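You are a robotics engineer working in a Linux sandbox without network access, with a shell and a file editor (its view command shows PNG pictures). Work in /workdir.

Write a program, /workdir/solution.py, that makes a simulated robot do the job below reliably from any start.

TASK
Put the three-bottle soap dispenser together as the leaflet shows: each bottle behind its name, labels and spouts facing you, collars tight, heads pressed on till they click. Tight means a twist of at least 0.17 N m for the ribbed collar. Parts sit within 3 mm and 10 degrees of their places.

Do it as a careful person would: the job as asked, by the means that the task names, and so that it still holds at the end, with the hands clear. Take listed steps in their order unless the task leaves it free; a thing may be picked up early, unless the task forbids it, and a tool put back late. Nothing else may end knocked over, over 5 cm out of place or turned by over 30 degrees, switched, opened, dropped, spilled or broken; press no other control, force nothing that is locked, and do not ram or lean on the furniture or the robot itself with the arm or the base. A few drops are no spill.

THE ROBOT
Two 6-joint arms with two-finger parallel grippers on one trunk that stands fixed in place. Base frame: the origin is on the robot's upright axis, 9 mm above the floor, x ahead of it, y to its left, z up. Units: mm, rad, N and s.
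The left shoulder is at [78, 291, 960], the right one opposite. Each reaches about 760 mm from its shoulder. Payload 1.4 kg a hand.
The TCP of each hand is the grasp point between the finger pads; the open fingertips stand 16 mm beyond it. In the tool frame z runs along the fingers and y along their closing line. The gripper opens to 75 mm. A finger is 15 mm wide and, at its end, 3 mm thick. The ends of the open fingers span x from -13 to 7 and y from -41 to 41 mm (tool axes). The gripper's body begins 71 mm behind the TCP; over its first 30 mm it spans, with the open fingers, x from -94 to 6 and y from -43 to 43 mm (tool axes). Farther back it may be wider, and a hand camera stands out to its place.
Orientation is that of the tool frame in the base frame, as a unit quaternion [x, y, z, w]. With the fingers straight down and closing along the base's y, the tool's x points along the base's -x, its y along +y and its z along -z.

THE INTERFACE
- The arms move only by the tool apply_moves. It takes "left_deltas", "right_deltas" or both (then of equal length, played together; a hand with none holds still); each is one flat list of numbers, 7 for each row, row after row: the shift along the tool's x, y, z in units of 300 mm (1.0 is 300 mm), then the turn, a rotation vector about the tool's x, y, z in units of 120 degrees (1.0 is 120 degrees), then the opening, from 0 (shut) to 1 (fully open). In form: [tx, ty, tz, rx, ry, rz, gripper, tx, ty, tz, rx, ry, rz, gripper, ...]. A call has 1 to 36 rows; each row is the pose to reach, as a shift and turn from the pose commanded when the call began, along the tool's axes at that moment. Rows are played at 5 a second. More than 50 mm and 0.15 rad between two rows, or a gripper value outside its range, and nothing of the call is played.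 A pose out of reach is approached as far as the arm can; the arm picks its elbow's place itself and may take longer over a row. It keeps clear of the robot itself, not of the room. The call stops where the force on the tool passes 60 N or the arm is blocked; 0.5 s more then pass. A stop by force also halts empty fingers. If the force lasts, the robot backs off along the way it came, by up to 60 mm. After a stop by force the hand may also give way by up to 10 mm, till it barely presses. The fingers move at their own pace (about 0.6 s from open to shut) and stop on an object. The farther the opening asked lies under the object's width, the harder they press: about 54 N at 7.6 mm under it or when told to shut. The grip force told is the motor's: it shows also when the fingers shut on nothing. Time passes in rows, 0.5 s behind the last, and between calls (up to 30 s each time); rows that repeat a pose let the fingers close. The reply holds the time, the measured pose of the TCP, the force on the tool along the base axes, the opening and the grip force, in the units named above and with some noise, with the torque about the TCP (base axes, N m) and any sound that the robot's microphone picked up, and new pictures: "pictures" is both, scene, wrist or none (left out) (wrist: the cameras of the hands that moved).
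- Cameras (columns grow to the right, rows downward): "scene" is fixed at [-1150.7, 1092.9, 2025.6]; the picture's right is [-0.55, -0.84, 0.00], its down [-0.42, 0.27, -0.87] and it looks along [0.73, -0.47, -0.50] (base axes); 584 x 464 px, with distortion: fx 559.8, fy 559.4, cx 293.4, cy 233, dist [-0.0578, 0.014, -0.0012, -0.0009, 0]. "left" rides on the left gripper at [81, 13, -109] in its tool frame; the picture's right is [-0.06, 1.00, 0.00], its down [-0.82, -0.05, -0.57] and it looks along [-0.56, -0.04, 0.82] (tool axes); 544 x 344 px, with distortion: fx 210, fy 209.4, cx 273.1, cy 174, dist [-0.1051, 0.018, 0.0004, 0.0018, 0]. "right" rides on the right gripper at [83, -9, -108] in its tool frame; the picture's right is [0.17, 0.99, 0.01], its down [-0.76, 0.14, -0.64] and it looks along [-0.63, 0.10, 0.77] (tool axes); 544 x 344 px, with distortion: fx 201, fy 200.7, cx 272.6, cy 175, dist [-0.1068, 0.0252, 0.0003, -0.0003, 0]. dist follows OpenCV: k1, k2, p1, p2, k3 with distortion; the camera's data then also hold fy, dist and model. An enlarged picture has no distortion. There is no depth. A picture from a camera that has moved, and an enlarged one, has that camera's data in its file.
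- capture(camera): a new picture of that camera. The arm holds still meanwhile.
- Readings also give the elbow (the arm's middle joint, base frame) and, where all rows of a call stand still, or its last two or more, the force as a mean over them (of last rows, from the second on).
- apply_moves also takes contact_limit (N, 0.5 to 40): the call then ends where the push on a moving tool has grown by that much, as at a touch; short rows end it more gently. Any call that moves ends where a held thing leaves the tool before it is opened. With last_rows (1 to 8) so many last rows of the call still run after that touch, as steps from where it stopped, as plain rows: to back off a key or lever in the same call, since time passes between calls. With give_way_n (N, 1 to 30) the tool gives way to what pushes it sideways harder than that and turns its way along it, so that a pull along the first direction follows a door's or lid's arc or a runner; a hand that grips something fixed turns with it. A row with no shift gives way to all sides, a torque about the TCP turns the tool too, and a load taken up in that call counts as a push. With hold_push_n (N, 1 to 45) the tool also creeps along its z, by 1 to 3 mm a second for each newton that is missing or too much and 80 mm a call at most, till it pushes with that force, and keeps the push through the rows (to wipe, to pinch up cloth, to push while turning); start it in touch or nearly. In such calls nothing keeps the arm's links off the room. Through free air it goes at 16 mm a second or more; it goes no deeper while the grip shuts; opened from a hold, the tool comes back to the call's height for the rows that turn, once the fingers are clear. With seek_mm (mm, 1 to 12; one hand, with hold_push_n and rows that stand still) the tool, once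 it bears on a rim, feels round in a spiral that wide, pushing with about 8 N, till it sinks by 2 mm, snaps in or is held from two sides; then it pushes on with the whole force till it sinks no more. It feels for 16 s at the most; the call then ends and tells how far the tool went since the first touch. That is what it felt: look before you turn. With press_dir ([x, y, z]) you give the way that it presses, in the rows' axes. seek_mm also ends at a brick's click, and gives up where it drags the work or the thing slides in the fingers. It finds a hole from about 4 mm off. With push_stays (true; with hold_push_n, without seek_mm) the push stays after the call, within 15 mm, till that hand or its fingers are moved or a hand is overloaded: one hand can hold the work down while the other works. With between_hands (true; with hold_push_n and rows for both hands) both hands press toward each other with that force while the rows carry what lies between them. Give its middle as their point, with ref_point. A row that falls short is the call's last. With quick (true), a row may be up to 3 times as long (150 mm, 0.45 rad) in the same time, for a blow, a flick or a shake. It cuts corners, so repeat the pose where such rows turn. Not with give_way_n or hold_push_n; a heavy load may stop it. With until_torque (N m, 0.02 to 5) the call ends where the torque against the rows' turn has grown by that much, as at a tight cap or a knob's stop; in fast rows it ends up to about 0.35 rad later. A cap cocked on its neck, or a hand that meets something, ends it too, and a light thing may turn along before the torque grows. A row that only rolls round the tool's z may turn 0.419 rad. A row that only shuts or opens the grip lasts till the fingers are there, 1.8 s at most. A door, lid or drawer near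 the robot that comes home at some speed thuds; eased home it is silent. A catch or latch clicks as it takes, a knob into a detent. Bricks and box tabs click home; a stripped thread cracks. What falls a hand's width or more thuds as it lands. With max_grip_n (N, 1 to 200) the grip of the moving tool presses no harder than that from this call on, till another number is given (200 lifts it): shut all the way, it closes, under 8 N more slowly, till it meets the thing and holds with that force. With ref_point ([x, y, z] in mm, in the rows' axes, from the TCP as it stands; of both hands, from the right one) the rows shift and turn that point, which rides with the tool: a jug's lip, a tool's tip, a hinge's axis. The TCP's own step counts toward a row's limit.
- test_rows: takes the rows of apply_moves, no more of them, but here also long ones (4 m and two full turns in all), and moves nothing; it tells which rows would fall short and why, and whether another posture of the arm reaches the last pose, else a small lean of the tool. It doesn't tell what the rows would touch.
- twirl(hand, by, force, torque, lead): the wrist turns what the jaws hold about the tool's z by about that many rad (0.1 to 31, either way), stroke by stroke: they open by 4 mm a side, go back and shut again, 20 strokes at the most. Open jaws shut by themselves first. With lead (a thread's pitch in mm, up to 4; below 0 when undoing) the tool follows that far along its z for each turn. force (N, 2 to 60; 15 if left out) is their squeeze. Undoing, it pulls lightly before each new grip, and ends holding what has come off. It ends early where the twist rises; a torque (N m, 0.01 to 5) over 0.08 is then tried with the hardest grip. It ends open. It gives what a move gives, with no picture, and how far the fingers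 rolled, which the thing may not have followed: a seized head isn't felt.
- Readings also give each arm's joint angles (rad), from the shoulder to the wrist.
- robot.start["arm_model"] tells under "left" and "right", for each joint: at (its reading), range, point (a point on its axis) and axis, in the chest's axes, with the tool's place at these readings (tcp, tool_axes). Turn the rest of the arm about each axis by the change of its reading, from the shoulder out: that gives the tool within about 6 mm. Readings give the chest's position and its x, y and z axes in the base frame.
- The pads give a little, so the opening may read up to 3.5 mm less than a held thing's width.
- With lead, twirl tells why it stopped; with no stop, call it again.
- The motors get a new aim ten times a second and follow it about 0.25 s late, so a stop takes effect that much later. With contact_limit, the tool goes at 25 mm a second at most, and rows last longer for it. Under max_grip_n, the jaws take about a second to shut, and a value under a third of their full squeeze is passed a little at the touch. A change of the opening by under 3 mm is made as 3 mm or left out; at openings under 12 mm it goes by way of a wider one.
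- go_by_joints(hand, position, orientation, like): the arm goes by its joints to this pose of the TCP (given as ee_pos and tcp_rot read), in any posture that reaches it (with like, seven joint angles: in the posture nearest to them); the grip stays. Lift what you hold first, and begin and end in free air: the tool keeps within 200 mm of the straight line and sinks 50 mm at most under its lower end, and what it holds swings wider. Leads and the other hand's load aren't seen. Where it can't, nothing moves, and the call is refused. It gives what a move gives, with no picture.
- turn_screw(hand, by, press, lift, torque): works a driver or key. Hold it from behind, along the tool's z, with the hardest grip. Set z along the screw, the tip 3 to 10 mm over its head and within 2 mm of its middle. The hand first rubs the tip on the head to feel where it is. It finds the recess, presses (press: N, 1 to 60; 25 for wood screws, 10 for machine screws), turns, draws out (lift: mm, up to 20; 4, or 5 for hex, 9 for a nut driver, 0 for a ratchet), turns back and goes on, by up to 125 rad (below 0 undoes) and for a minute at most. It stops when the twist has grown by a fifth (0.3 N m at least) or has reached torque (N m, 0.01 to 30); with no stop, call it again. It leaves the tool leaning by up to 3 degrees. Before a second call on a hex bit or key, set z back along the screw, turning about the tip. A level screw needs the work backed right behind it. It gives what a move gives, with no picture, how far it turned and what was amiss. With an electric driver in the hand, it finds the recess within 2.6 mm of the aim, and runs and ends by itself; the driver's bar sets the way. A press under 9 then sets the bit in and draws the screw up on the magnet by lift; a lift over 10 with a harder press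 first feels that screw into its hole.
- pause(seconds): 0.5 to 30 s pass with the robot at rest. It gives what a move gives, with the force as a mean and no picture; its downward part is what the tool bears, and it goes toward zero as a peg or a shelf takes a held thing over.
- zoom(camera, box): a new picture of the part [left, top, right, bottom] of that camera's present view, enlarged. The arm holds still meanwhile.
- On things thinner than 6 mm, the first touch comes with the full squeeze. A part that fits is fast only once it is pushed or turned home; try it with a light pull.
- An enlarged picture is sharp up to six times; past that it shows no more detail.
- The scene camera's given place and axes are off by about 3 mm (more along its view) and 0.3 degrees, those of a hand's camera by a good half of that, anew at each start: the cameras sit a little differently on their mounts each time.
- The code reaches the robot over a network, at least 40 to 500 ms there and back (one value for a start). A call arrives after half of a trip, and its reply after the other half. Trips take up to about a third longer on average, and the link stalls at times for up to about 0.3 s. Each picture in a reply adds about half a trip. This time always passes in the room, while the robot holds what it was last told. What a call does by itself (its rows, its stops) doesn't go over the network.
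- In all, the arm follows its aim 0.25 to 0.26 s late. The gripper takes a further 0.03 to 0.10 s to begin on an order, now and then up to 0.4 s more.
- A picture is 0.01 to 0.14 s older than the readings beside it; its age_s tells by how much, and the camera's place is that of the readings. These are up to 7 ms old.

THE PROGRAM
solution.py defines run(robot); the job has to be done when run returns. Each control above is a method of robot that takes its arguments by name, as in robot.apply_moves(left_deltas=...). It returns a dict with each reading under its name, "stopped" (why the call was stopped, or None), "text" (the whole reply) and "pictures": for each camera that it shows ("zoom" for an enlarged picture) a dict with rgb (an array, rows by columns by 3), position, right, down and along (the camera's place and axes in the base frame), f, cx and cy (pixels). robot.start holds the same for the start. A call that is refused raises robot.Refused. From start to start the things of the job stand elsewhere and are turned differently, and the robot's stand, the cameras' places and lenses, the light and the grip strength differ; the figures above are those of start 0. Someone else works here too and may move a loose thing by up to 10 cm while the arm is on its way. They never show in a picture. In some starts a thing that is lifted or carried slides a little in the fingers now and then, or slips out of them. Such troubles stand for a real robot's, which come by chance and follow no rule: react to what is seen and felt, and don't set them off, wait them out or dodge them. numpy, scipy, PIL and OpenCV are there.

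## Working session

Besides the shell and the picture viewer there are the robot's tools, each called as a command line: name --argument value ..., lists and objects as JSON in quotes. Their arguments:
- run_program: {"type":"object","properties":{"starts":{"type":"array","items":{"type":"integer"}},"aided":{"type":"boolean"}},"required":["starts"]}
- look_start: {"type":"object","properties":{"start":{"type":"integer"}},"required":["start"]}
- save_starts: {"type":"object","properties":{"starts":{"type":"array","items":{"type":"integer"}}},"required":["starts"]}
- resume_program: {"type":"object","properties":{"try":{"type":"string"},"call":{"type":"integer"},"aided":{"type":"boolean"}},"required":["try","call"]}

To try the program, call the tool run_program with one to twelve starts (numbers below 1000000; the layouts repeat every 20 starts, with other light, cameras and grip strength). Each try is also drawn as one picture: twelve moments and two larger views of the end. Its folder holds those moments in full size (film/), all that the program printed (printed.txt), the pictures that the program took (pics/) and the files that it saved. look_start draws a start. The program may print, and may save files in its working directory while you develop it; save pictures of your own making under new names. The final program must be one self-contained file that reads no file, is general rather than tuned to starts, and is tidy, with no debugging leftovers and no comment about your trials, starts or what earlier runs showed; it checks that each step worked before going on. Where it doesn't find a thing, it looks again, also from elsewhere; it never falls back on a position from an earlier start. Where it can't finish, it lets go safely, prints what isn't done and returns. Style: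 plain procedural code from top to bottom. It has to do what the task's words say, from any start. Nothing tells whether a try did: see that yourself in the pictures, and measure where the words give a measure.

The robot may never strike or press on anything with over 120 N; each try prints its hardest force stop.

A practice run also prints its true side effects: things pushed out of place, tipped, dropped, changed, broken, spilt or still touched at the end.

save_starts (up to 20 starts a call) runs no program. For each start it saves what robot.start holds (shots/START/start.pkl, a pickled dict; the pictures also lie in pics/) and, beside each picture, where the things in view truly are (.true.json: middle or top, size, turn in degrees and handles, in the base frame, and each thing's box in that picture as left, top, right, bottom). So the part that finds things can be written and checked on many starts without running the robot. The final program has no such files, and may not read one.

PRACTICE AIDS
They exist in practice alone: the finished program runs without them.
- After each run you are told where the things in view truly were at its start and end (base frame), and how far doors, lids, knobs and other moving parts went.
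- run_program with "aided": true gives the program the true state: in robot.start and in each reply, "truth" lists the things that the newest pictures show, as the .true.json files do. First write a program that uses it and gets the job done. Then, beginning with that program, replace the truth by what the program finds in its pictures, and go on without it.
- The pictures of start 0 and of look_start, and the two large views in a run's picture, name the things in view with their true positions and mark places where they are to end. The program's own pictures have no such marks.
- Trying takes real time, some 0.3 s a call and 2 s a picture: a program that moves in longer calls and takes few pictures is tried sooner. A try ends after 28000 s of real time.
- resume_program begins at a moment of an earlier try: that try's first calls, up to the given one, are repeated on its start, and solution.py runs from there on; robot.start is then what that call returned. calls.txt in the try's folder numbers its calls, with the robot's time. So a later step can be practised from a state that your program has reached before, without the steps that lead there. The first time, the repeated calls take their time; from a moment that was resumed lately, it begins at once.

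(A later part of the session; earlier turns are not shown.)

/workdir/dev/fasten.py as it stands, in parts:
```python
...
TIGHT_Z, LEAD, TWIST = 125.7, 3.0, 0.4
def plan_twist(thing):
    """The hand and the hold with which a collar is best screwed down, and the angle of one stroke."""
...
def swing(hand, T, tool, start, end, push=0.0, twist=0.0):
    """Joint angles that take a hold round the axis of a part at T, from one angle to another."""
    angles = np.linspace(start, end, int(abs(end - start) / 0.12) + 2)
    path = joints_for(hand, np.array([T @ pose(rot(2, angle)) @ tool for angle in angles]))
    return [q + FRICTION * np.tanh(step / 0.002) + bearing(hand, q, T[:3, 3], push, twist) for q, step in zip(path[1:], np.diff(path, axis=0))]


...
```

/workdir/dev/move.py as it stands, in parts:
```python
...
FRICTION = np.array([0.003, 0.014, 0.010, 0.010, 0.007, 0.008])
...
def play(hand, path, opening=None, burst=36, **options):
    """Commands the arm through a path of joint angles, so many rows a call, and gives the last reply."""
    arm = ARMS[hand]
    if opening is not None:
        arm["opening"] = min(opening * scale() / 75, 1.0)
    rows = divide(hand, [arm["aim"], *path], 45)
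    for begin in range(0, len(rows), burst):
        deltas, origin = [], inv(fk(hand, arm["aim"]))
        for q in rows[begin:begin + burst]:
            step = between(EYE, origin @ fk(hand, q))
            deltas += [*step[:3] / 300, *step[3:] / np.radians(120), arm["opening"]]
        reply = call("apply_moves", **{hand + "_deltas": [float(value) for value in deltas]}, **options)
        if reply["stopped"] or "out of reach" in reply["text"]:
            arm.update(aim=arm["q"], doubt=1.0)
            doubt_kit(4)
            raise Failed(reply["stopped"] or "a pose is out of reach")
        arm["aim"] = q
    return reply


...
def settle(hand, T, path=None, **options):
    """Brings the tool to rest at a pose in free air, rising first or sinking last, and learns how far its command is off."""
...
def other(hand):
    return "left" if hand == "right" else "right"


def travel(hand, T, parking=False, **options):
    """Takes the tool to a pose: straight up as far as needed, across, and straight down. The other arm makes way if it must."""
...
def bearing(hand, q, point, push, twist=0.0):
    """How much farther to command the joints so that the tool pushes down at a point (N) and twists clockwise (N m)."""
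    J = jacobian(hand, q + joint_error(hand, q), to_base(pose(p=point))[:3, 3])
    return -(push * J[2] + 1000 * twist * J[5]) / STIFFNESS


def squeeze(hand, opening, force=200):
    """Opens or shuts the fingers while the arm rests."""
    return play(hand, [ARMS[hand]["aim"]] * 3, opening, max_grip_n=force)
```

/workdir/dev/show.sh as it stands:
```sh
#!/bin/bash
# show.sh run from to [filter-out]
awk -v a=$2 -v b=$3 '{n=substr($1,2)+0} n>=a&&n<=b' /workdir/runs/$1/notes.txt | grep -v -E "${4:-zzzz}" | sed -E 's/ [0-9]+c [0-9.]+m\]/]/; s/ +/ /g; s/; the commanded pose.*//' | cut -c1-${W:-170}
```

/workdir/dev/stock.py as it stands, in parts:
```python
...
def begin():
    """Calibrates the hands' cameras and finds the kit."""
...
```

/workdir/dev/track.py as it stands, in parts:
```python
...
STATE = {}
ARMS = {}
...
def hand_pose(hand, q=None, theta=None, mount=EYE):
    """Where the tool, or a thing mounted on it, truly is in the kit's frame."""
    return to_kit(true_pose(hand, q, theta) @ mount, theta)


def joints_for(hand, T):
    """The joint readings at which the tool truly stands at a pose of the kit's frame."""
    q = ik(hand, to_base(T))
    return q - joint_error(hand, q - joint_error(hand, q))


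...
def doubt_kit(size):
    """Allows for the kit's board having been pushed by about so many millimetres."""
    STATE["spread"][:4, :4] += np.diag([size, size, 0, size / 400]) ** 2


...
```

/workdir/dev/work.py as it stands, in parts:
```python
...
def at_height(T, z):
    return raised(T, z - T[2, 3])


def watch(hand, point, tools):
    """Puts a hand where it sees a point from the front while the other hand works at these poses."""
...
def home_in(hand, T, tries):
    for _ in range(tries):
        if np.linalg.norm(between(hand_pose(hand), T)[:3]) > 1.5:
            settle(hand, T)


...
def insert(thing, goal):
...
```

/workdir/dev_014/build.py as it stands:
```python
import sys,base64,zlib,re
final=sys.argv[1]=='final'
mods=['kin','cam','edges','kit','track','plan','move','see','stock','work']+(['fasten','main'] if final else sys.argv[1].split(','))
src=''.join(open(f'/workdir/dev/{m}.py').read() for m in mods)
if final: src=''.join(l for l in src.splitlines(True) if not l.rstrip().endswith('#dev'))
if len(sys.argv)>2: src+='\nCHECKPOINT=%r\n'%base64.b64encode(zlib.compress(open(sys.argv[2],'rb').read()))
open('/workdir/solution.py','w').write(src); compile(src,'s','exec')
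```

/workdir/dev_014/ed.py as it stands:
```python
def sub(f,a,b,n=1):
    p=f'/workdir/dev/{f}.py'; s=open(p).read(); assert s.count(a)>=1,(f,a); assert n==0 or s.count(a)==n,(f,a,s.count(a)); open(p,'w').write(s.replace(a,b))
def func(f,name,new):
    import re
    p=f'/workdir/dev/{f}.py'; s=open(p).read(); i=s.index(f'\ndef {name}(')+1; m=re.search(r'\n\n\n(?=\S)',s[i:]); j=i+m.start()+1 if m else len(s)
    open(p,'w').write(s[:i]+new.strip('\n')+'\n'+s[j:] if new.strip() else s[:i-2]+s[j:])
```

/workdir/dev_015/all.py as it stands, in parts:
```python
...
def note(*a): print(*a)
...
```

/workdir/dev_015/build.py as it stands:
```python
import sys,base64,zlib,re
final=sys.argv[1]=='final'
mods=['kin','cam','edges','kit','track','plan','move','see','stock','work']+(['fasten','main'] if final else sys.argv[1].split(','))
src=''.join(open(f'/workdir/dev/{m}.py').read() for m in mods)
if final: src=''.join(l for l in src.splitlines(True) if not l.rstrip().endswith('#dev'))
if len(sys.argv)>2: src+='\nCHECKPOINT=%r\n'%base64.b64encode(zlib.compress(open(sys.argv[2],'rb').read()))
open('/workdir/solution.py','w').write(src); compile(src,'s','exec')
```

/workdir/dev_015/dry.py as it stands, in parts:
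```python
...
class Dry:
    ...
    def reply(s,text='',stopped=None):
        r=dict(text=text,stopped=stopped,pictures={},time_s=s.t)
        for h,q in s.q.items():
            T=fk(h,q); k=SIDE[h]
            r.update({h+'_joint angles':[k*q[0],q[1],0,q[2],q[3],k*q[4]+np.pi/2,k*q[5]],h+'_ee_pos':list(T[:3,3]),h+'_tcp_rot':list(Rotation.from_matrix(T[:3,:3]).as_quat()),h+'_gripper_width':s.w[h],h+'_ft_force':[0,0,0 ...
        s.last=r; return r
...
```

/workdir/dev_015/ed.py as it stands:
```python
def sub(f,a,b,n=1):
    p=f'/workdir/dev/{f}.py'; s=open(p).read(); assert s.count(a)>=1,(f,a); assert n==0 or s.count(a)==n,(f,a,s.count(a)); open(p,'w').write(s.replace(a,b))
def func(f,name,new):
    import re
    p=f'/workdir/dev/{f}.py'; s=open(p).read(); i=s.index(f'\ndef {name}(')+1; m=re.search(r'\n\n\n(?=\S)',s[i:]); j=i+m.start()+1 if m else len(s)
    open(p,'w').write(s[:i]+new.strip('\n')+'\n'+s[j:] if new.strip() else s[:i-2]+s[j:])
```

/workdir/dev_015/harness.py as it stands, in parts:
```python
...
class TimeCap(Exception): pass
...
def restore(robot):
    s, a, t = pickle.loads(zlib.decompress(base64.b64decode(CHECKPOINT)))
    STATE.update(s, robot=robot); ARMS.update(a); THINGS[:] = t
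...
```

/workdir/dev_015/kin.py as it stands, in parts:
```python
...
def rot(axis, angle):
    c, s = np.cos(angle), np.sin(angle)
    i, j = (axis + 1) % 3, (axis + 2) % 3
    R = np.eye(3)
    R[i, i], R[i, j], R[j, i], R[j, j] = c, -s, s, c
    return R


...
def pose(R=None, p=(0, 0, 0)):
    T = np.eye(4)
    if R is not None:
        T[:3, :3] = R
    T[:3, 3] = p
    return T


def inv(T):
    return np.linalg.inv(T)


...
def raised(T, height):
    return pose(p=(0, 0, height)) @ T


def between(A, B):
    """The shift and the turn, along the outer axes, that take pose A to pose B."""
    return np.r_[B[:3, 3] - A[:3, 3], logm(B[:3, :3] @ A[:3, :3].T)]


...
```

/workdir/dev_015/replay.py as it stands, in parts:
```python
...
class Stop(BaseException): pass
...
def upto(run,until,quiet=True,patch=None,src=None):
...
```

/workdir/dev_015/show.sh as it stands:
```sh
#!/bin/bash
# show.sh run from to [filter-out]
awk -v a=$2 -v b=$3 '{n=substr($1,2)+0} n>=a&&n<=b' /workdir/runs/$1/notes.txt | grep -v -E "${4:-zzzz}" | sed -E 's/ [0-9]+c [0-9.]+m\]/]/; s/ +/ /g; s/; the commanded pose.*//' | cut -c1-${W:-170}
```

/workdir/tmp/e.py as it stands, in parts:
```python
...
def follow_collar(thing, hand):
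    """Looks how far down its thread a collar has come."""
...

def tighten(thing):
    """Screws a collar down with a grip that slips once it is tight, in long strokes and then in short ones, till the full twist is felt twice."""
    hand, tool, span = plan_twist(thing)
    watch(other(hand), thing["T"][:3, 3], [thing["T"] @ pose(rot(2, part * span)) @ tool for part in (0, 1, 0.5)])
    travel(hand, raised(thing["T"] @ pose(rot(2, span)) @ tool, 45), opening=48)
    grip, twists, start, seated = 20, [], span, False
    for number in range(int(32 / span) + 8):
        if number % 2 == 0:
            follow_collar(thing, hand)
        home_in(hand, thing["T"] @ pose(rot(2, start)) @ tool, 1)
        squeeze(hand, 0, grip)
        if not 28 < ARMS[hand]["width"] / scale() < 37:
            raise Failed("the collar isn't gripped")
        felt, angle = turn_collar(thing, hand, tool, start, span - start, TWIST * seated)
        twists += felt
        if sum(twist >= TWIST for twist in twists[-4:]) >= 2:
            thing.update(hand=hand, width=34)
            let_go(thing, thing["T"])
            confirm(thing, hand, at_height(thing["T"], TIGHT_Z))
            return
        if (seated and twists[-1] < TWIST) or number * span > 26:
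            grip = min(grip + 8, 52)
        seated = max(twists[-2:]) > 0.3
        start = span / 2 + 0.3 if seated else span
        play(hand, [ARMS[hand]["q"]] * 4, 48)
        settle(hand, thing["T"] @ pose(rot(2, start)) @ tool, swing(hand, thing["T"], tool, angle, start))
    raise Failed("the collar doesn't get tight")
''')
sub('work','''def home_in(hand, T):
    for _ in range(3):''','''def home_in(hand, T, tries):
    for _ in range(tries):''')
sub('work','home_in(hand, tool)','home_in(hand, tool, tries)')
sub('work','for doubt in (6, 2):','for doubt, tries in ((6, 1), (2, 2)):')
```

View /workdir/tmp/a.png

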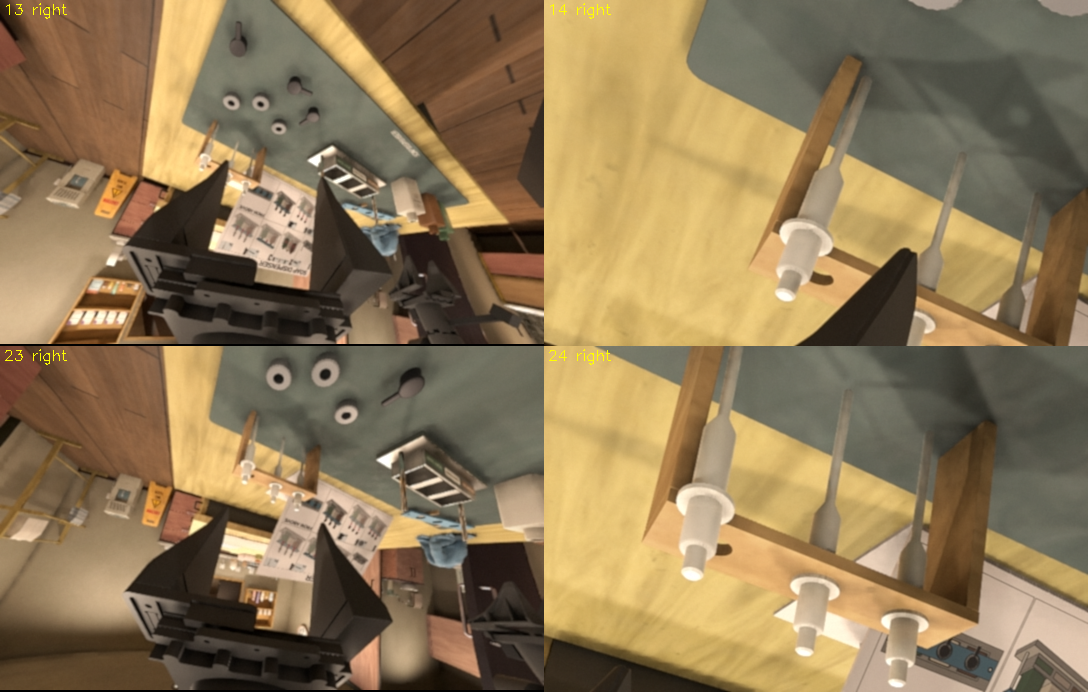

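```bash
cd /workdir && cp -r dev dev_016 && grep -n -E "TWIST PLAN|CHECKPOINT" runs/016_start300/notes.txt | cut -c1-120 | tail -8; grep -n -E "TWIST PLAN|CHECKPOINT" runs/016_start318/notes.txt | cut -c1-120 | tail -10; cat tmp/s.py; python3 tmp/s.py 016 | cut -c1-220
```

```text
335:[531 1097s 93c 27.4m] CHECKPOINT STEP middle collar
336:[531 1097s 93c 27.4m] TWIST PLAN 4.613789863688932 left lean 0.09999999999999945 200.0
343:[540 1117s 95c 28.0m] CHECKPOINT STEP middle collar
344:[540 1117s 95c 28.0m] TWIST PLAN 4.6137904316350635 left lean 0.09999999999999945 200.0
350:[549 1137s 98c 28.6m] CHECKPOINT STEP middle collar
351:[549 1137s 98c 28.6m] TWIST PLAN 4.613790651531916 left lean 0.09999999999999945 200.0
357:[558 1157s 100c 29.2m] CHECKPOINT STEP middle collar
358:[558 1157s 101c 29.2m] TWIST PLAN 4.613790714248907 left lean 0.09999999999999945 200.0
193:[277 486s 65c 12.5m] CHECKPOINT STEP right collar
198:[281 500s 68c 12.7m] CHECKPOINT STEP right collar
219:[309 549s 75c 13.7m] TWIST PLAN 5.59017426481462 right lean 0.5000000000000001 140.0
270:[436 838s 80c 21.5m] CHECKPOINT STEP middle collar
288:[462 887s 85c 22.9m] TWIST PLAN 6.37188831155989 right lean 0.6999999999999998 130.0
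329:[566 1135s 89c 29.7m] CHECKPOINT STEP left collar
348:[594 1190s 95c 30.9m] TWIST PLAN 5.839395977035025 left lean 0.5999999999999998 140.0
383:[677 1396s 98c 35.9m] CHECKPOINT STEP right head
405:[706 1452s 105c 37.5m] CHECKPOINT STEP middle head
435:[755 1550s 117c 39.5m] CHECKPOINT STEP left head
import sys,glob,re,numpy as np
for run in sorted(glob.glob('runs/'+sys.argv[1]+'_*')):
    cur=[]
    for l in open(run+'/notes.txt'):
        if 'TWIST PLAN' in l:
            m=re.search(r'(left|right) lean (\S+) (\S+)',l); cur=[f'{run[-3:]} {m[1][0]} L{float(m[2]):.1f} S{float(m[3]):.0f}:']; S=[]
        elif ' stroke ' in l and cur:
            v=[float(x) for x in re.findall(r'-?\d+\.?\d*',l.split('stroke')[1])]
            S.append((v[0],np.hypot(v[1],v[2]),v[5],v[8]))
        elif cur and ('CONFIRM' in l or 'TROUBLE' in l):
            free=np.median([s[3] for s in S[:-3]]) if len(S)>4 else 0
            print(*cur,'free %.2f'%free,' '.join('%.1f:%.0fmm/%.0fN/%.2f'%s for s in S[-5:]),'TROUBLE' if 'TROUBLE' in l else ''); cur=[]
300 l L0.4 S160: free 0.08 1.4:2mm/16N/0.08 0.7:2mm/16N/0.11 0.0:2mm/20N/0.33 1.1:4mm/20N/0.53 1.1:4mm/20N/0.54 
300 l L0.1 S200: free 0.08 1.4:5mm/16N/0.14 1.4:4mm/24N/0.25 2.6:6mm/30N/0.25 2.6:3mm/46N/0.78 1.4:1mm/54N/1.04 
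300 l L0.1 S200: free 0.00  TROUBLE
300 l L0.1 S200: free 0.00  TROUBLE
300 l L0.1 S200: free 0.00  TROUBLE
300 l L0.1 S200: free 0.00  TROUBLE
300 l L0.1 S200: free 0.00  TROUBLE
308 r L0.9 S120: free 0.10 1.4:2mm/17N/0.11 0.7:2mm/17N/0.11 0.0:2mm/15N/0.30 1.4:4mm/18N/0.61 0.8:3mm/21N/0.82 
308 l L0.6 S120: free 0.12 0.0:0mm/17N/0.10 1.4:1mm/17N/0.12 0.7:1mm/16N/0.06 0.0:1mm/16N/0.46 0.8:6mm/19N/0.59 
308 l L0.6 S130: free 0.11 1.5:0mm/16N/0.13 0.8:0mm/16N/0.15 0.0:1mm/16N/0.18 1.5:2mm/20N/0.54 0.8:1mm/18N/0.65 
309 l L0.1 S200: free 0.09 0.0:1mm/16N/0.10 2.6:0mm/16N/0.12 1.8:1mm/16N/0.35 0.9:0mm/17N/0.49 1.4:1mm/18N/0.46 
309 l L0.1 S190: free 0.10 1.7:1mm/17N/0.12 0.8:1mm/17N/0.19 0.0:1mm/18N/0.23 2.5:2mm/17N/0.50 1.4:3mm/19N/0.43 
309 l L0.1 S190: free 0.10 0.8:1mm/17N/0.18 0.0:2mm/17N/0.50 1.4:4mm/20N/0.39 1.4:1mm/25N/0.39 1.4:1mm/32N/0.53 
311 r L0.6 S130: free 0.12 0.8:4mm/18N/0.11 0.0:4mm/18N/0.10 1.5:2mm/16N/0.09 0.8:3mm/18N/0.52 0.8:4mm/21N/0.84 
311 l L0.6 S140: free 0.10 0.0:0mm/17N/0.08 1.6:1mm/17N/0.10 0.8:2mm/17N/0.11 0.0:2mm/19N/0.64 0.9:2mm/20N/0.78 
311 l L0.4 S150: free 0.10 0.9:2mm/16N/0.09 0.0:2mm/16N/0.11 1.8:1mm/17N/0.24 0.9:1mm/18N/0.64 1.0:6mm/18N/0.50 
312 r L0.7 S130: free 0.07 0.8:2mm/16N/0.08 0.0:1mm/15N/0.12 1.5:2mm/18N/0.41 0.8:3mm/16N/0.38 0.8:3mm/24N/0.62 
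312 l L0.6 S140: free 0.07 0.8:2mm/16N/0.36 0.0:4mm/22N/0.31 0.9:3mm/16N/0.22 0.9:4mm/27N/0.40 0.9:3mm/28N/0.44 
312 l L0.4 S160: free 0.08 1.4:0mm/16N/0.09 0.7:1mm/16N/0.15 0.0:3mm/20N/0.38 1.1:4mm/19N/0.45 1.1:2mm/20N/0.53 
313 l L0.1 S210: free 0.11 2.2:2mm/20N/0.09 1.5:2mm/20N/0.13 0.7:2mm/18N/0.24 0.0:1mm/17N/0.47 1.5:2mm/21N/0.46 
313 l L0.1 S190: free 0.12 0.0:2mm/19N/0.09 2.5:1mm/20N/0.25 1.7:1mm/15N/0.19 0.8:0mm/20N/0.42 1.4:1mm/21N/0.41 
313 l L0.1 S200: free 0.11 0.0:1mm/20N/0.34 1.4:1mm/20N/0.22 1.4:2mm/27N/0.23 2.6:1mm/30N/0.48 1.4:1mm/40N/0.47 
314 r L0.8 S120: free 0.11 1.4:1mm/17N/0.21 0.7:3mm/17N/0.24 0.0:13mm/16N/0.19 1.4:7mm/17N/0.48 0.8:4mm/18N/0.51 
314 l L0.7 S130: free 0.10 0.0:2mm/18N/0.11 1.5:1mm/16N/0.09 0.8:1mm/16N/0.25 0.0:5mm/17N/0.54 0.8:2mm/20N/0.85 
314 l L0.6 S140: free 0.10 1.6:2mm/16N/0.10 0.8:2mm/17N/0.11 0.0:2mm/17N/0.22 1.6:6mm/16N/0.60 0.9:1mm/20N/0.90 
315 r L0.8 S120: free 0.12 0.7:1mm/19N/0.09 0.0:1mm/20N/0.05 1.4:2mm/20N/0.22 0.7:3mm/20N/0.75 0.8:1mm/20N/0.74 
315 l L0.6 S130: free 0.11 0.8:2mm/20N/0.11 0.0:3mm/20N/0.14 1.5:1mm/20N/0.13 0.8:3mm/18N/0.71 0.8:2mm/20N/0.62 
315 l L0.7 S130: free 0.12 0.8:3mm/19N/0.14 0.0:3mm/19N/0.04 1.5:2mm/20N/0.15 0.8:4mm/18N/0.96 0.8:5mm/21N/0.74 
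316 r L0.6 S140: free 0.12 0.8:3mm/17N/0.14 0.0:2mm/17N/0.11 1.6:2mm/17N/0.20 0.8:2mm/20N/0.63 0.9:1mm/20N/0.76 
316 r L0.7 S110: free 0.13 1.3:2mm/17N/0.14 0.6:2mm/17N/0.17 0.0:0mm/17N/0.34 0.7:3mm/20N/0.72 0.7:2mm/19N/0.64 
316 l L0.6 S130: free 0.12 1.5:1mm/16N/0.12 0.8:2mm/16N/0.12 0.0:2mm/16N/0.18 1.5:1mm/21N/0.72 0.8:0mm/17N/0.54 
317 l L0.1 S210: free 0.09 0.0:2mm/21N/0.28 2.9:1mm/21N/0.45 1.5:1mm/18N/0.20 1.5:2mm/24N/0.26 2.9:2mm/30N/0.61 
317 l L0.1 S190: free 0.09 0.0:2mm/20N/0.06 2.5:1mm/20N/0.11 1.7:4mm/20N/0.23 0.8:2mm/19N/0.45 1.4:3mm/21N/0.40 
317 l L0.1 S200: free 0.10 0.0:1mm/19N/0.12 2.6:3mm/19N/0.40 1.4:3mm/20N/0.31 1.4:3mm/28N/0.37 1.4:8mm/31N/0.45 
318 r L0.5 S140: free 0.12 0.9:2mm/55N/0.32 0.9:1mm/56N/0.35 0.9:1mm/54N/0.39 0.9:1mm/55N/0.46 0.9:1mm/55N/0.48 
318 r L0.7 S130: free 0.11 1.5:6mm/20N/0.37 0.8:2mm/19N/0.36 0.8:1mm/26N/0.37 0.8:3mm/33N/0.53 0.8:1mm/44N/0.46 
318 l L0.6 S140: free 0.12 0.8:1mm/17N/0.31 0.0:3mm/20N/0.25 0.9:1mm/17N/0.42 0.9:2mm/16N/0.37 0.9:4mm/25N/0.45 
```

```bash
cd /workdir && cat > dev/mkcp.py <<'E'
"""mkcp.py RUN CALL FUNC: dump the state at the entry of FUNC at that call"""
import sys; sys.path.insert(0,'/workdir/dev')
from replay import *
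run,n,fn=sys.argv[1],int(sys.argv[2]),sys.argv[3]
def patch(g):
    o=g[fn]
    def f(*a,**k):
        if g['STATE']['robot'].n==n:
            pickle.dump(({k:v for k,v in g['STATE'].items() if k!='robot'},g['ARMS'],g['THINGS']),open(f'/workdir/tmp/cp_{run[-3:]}_{n}.pkl','wb')); print('saved'); raise Stop()
        return o(*a,**k)
    g[fn]=f
upto(run,n,patch=patch)
E
python3 dev/mkcp.py 016_start318 309 tighten
grep -E "TWIST PLAN" runs/016_start300/notes.txt runs/016_start315/notes.txt | cut -c1-110 | head -12
python3 - <<'E'
import sys; sys.path.insert(0,'/workdir/dev')
from ed import *
sub('main','        begin()\n','        if "CHECKPOINT" in globals(): restore(robot); globals()["begin"] = lambda: None  #dev\n        begin()\n')
sub('move','''            arm.update(aim=arm["q"], doubt=1.0)
            doubt_kit(4)
''','''            arm.update(aim=arm["q"], doubt=1.0)
            if "until_torque" in options and "torque" in str(reply["stopped"]):
                return reply
            doubt_kit(4)
''')
open('/workdir/dev/exp2.py','w').write('''

def tighten(thing):
    hand, tool, span = plan_twist(thing)
    watch(other(hand), thing["T"][:3, 3], [thing["T"] @ pose(rot(2, part * span)) @ tool for part in (0, 1, 0.5)])
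    travel(hand, raised(thing["T"] @ pose(rot(2, span)) @ tool, 45), opening=48)
    def stroke_(start, end, pace, grip, limit):
        squeeze(hand, 0, grip)
        angles = np.linspace(start, end, int(abs(end - start) / pace) + 2)
        T = thing["T"]
        path = joints_for(hand, np.array([T @ pose(rot(2, angle)) @ tool for angle in angles]))
        path = [q + FRICTION * np.tanh(step / (pace / 60)) + bearing(hand, q, T[:3, 3], 2.5 if pace > .05 else 0, 0) for q, step in zip(path[1:], np.diff(path, axis=0))]
        before = STATE["robot"].last[hand + "_ft_torque"]
        r = play(hand, path, until_torque=limit)
        off = between(T, hand_pose(hand) @ inv(tool))
        angle = start + between(T @ pose(rot(2, (start + end) / 2)), hand_pose(hand) @ inv(tool))[5] + (end - start) / 2
        note('STROKE %.2f -> %.2f' % (start, angle), pace, grip, limit, off[:3], r[hand + "_finger_force"], before, r[hand + "_ft_torque"], ARMS[hand]["force"], r["stopped"])
        thing["T"] = at_height(T, max(T[2, 3] - LEAD * (start - angle) / (2 * np.pi), TIGHT_Z))
        play(hand, [ARMS[hand]["q"]] * 4, 48)
        return angle, r["stopped"]
    stops = 0
    for number in range(16):
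        if number % 2 == 0 or stops: follow_collar(thing, hand)
        home_in(hand, thing["T"] @ pose(rot(2, span)) @ tool, 1)
        angle, stop = stroke_(span, 0, 0.12, 20, 0.15)
        stops += bool(stop) and thing["T"][2, 3] < 127
        if stops == 2: break
        settle(hand, thing["T"] @ pose(rot(2, span)) @ tool, swing(hand, thing["T"], tool, angle, span))
    for grip, limit in ((35, 0.2), (35, 0.3), (45, 0.3), (45, 0.4)):
        start = span / 2 + 0.2
        settle(hand, thing["T"] @ pose(rot(2, start)) @ tool, swing(hand, thing["T"], tool, angle, start))
        follow_collar(thing, hand)
        home_in(hand, thing["T"] @ pose(rot(2, start)) @ tool, 1)
        angle, stop = stroke_(start, start - 0.4, 0.015, grip, limit)
    follow_collar(thing, hand)
    raise TimeCap()
''')
E
python3 dev/build.py fasten,harness,main,exp2 tmp/cp_318_309.pkl
```

```text
saved
runs/016_start300/notes.txt:[323 578s 67c 14.1m] TWIST PLAN 5.356395758530529 left lean 0.39999999999999997 16
runs/016_start300/notes.txt:[423 818s 76c 20.2m] TWIST PLAN 4.452805965328558 left lean 0.09999999999999945 20
runs/016_start300/notes.txt:[522 1069s 90c 26.7m] TWIST PLAN 4.61281426148321 left lean 0.09999999999999945 20
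runs/016_start300/notes.txt:[531 1097s 93c 27.4m] TWIST PLAN 4.613789863688932 left lean 0.09999999999999945 2
runs/016_start300/notes.txt:[540 1117s 95c 28.0m] TWIST PLAN 4.6137904316350635 left lean 0.09999999999999945 
runs/016_start300/notes.txt:[549 1137s 98c 28.6m] TWIST PLAN 4.613790651531916 left lean 0.09999999999999945 2
runs/016_start300/notes.txt:[558 1157s 101c 29.2m] TWIST PLAN 4.613790714248907 left lean 0.09999999999999945 
runs/016_start315/notes.txt:[302 571s 84c 13.7m] TWIST PLAN 6.55654598714538 right lean 0.7999999999999998 119
runs/016_start315/notes.txt:[414 836s 93c 20.8m] TWIST PLAN 6.12334971340368 left lean 0.5999999999999998 130.
runs/016_start315/notes.txt:[514 1074s 101c 26.8m] TWIST PLAN 5.953292622637146 left lean 0.6999999999999998 1
```

resume_program --try "016_start318" --call 309 --aided true

```text
start 318: the program ran to its end; ended at 789 s after 89 calls; force stops 0; side effects: the hand isn't clear of dp collar2; picture: runs/017_start318/film.png
truly, at the start (base frame, mm): square shampoo bottle middle [437.0, 189.0, 806.0], turned -80.0 degrees; pump stem middle [556.0, -246.0, 818.0], turned 120.0 degrees; square conditioner bottle middle [490.0, 374.0, 806.0], turned 153.0 degrees; pump stem middle [550.0, -291.0, 818.0], turned -161.0 degrees; square body soap bottle middle [444.0, 304.0, 806.0], turned -31.0 degrees; pump stem middle [544.0, -337.0, 818.0], turned -77.0 degrees; neck plate middle [629.0, 271.0, 761.0], turned -114.0 degrees; ribbed collar middle [422.0, -187.0, 755.0], turned -168.0 degrees; pump head middle [369.0, -202.0, 757.0], turned -124.0 degrees; ribbed collar middle [412.0, -277.0, 755.0], turned 38.0 degrees; pump head middle [358.0, -256.0, 757.0], turned 25.0 degrees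; ribbed collar middle [408.0, -371.0, 755.0], turned 97.0 degrees; pump head middle [346.0, -353.0, 757.0], turned -11.0 degrees; dispenser holder middle [483.0, 8.0, 809.0], turned -97.0 degrees; dispenser kit board middle [483.0, 8.0, 796.0], turned -97.0 degrees
truly, at the end (base frame, mm): square shampoo bottle middle [492.0, 72.0, 819.0], turned -97.0 degrees; pump stem middle [493.0, 73.0, 843.0], turned 159.0 degrees; square conditioner bottle middle [484.0, 8.0, 819.0], turned -98.0 degrees; pump stem middle [484.0, 8.0, 843.0], turned -132.0 degrees; square body soap bottle middle [475.0, -57.0, 819.0], turned -99.0 degrees; pump stem middle [474.0, -57.0, 843.0], turned -38.0 degrees; neck plate middle [483.0, 8.0, 859.0], turned -98.0 degrees; ribbed collar middle [422.0, -187.0, 755.0], turned -168.0 degrees; pump head middle [369.0, -202.0, 757.0], turned -124.0 degrees; ribbed collar middle [412.0, -277.0, 755.0], turned 38.0 degrees; pump head middle [358.0, -256.0, 757.0], turned 25.0 degrees; ribbed collar middle [475.0, -57.0, 875.0], turned -5.0 degrees; pump head middle [346.0, -353.0, 757.0], turned -11.0 degrees; dispenser holder middle [483.0, 8.0, 809.0], turned -98.0 degrees; dispenser kit board middle [483.0, 8.0, 796.0], turned -97.0 degrees; dispenser leaflet middle [823.0, -136.0, 872.0], turned -115.0 degrees
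Not done: right collar, middle collar, left collar, right head, middle head, left head
```

```bash
cd /workdir && W=260 bash dev/show.sh 017_start318 0 100 "collar \[.*expected|TEXT" | sed -E 's/tilt.*ERR.*//'; grep TEXT runs/017_start318/notes.txt | head -2 | cut -c1-400
```

```text
[0 0s] CHECKPOINT STEP right collar
[0 0s] TWIST PLAN 5.59017426481462 right lean 0.5000000000000001 140.0
[4 559s] true ribbed collar [ 68.24 -1.05 134.48 -138. ] 
[7 572s] STROKE 2.44 -> 0.00 0.12 20 0.15 [ 1.45 0.21 -0.96] 16.6 [0.0, -0.02, -0.02] [-0.03, -0.03, 0.08] [-2.4 -2.8 0.8] None
[12 592s] STROKE 2.44 -> -0.00 0.12 20 0.15 [ 0.96 -1.51 -2.4 ] 16.4 [0.06, 0.02, 0.01] [0.04, -0.06, 0.1] [-8.6 -8.1 0.5] None
[16 600s] true ribbed collar [ 68.11 -0.02 132.39 -57. ] 
[19 612s] STROKE 2.44 -> 0.01 0.12 20 0.15 [0.16 0.11 0.12] 16.5 [-0.04, 0.07, -0.04] [0.03, -0.05, 0.1] [-6.1 -4.9 0.8] None
[23 630s] STROKE 2.44 -> 0.00 0.12 20 0.15 [-0.91 -0.93 -0.61] 16.9 [0.03, 0.0, -0.02] [0.03, -0.08, 0.06] [-7.2 -6.8 -0.4] None
[27 638s] true ribbed collar [ 68.11 -0.02 130.31 24. ] 
[30 650s] STROKE 2.44 -> 0.00 0.12 20 0.15 [ 0.1 -0.44 -1.48] 16.4 [0.03, -0.02, -0.02] [0.05, -0.01, 0.14] [-6.1 -5.6 -0.5] None
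[34 667s] STROKE 2.44 -> 0.00 0.12 20 0.15 [0.8 1.44 2.36] 17.2 [-0.03, 0.01, 0.01] [0.0, -0.03, 0.09] [-8.7 -7. 1.1] None
[38 675s] true ribbed collar [ 68.1 -0.02 128.23 104. ] 
[40 684s] STROKE 2.44 -> 0.00 0.12 20 0.15 [ 1.32 0.25 -0.47] 15.8 [0.0, 0.01, 0.02] [-0.01, 0.02, 0.07] [1.3 0. 3.2] None
[45 704s] STROKE 2.44 -> -0.00 0.12 20 0.15 [-1.25 -0.48 -4.08] 16.9 [0.09, -0.01, 0.04] [0.12, -0.02, 0.09] [ 1.2 -0.4 1.1] None
[49 712s] true ribbed collar [ 68.1 -0.02 126.15 -176. ] 
[52 724s] STROKE 2.44 -> 1.03 0.12 20 0.15 [-0.48 -0.41 -0.65] 16.2 [0.03, -0.03, 0.0] [-0.03, 0.06, -0.02] [1.9 1.5 0.5] stopped in row 13 (right hand): the torque grew by the amount asked
[56 730s] true ribbed collar [ 68.1 -0.02 125.11 103. ] 
[59 737s] STROKE 2.44 -> 2.27 0.12 20 0.15 [-0.14 -1.48 -0.08] 17.5 [0.03, 0.01, 0.01] [0.02, -0.06, -0.05] [-6.8 -3. -0.5] stopped in row 3 (right hand): the torque grew by the amount asked
[63 743s] true ribbed collar [ 68.23 -1.05 125.1 94. ] 
[66 751s] STROKE 1.42 -> 1.38 0.015 35 0.2 [-0.37 -0.44 -1.16] 33.1 [0.04, -0.04, 0.03] [-0.03, 0.04, 0.07] [ 0.2 -0.7 0.1] stopped in row 5 (right hand): the torque grew by the amount asked
[70 755s] true ribbed collar [ 68.1 -0.02 125.1 92. ] 
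[73 764s] STROKE 1.42 -> 1.38 0.015 35 0.3 [-2.09 -0.73 0.09] 31.8 [0.01, 0.0, -0.01] [0.04, 0.02, 0.08] [-0.4 -0.8 0.1] stopped in row 7 (right hand): the torque grew by the amount asked
[77 768s] true ribbed collar [ 68.11 -0.02 125.11 92. ] 
[80 776s] STROKE 1.42 -> 1.39 0.015 45 0.3 [-0.69 1.29 -2.63] 42.0 [0.04, -0.02, -0.04] [0.02, -0.06, 0.03] [ 0. 0. -0.2] stopped in row 7 (right hand): the torque grew by the amount asked
[84 780s] true ribbed collar [ 68.1 -0.02 125.11 92. ] 
[86 787s] STROKE 1.42 -> 1.34 0.015 45 0.4 [-0.6 -0.21 -0.82] 43.0 [0.0, -0.03, 0.05] [0.03, 0.07, 0.09] [ 0.1 -0.8 0.8] stopped in row 12 (right hand): the torque grew by the amount asked
[89 789s] true ribbed collar [ 68.1 -0.02 125.11 92. ] 
[89 789s] END [('collar', 68.0), ('collar', 0.0), ('collar', -68.0), ('head', 68.0), ('head', 0.0), ('head', -68.0)]
[52 724s 4c 12.6m] TEXT apply_moves ['stopped in row 13 (right hand): the torque grew by the amount asked; the commanded pose is now the measured one']
[59 737s 4c 12.9m] TEXT apply_moves ['stopped in row 3 (right hand): the torque grew by the amount asked; the commanded pose is now the measured one']
```

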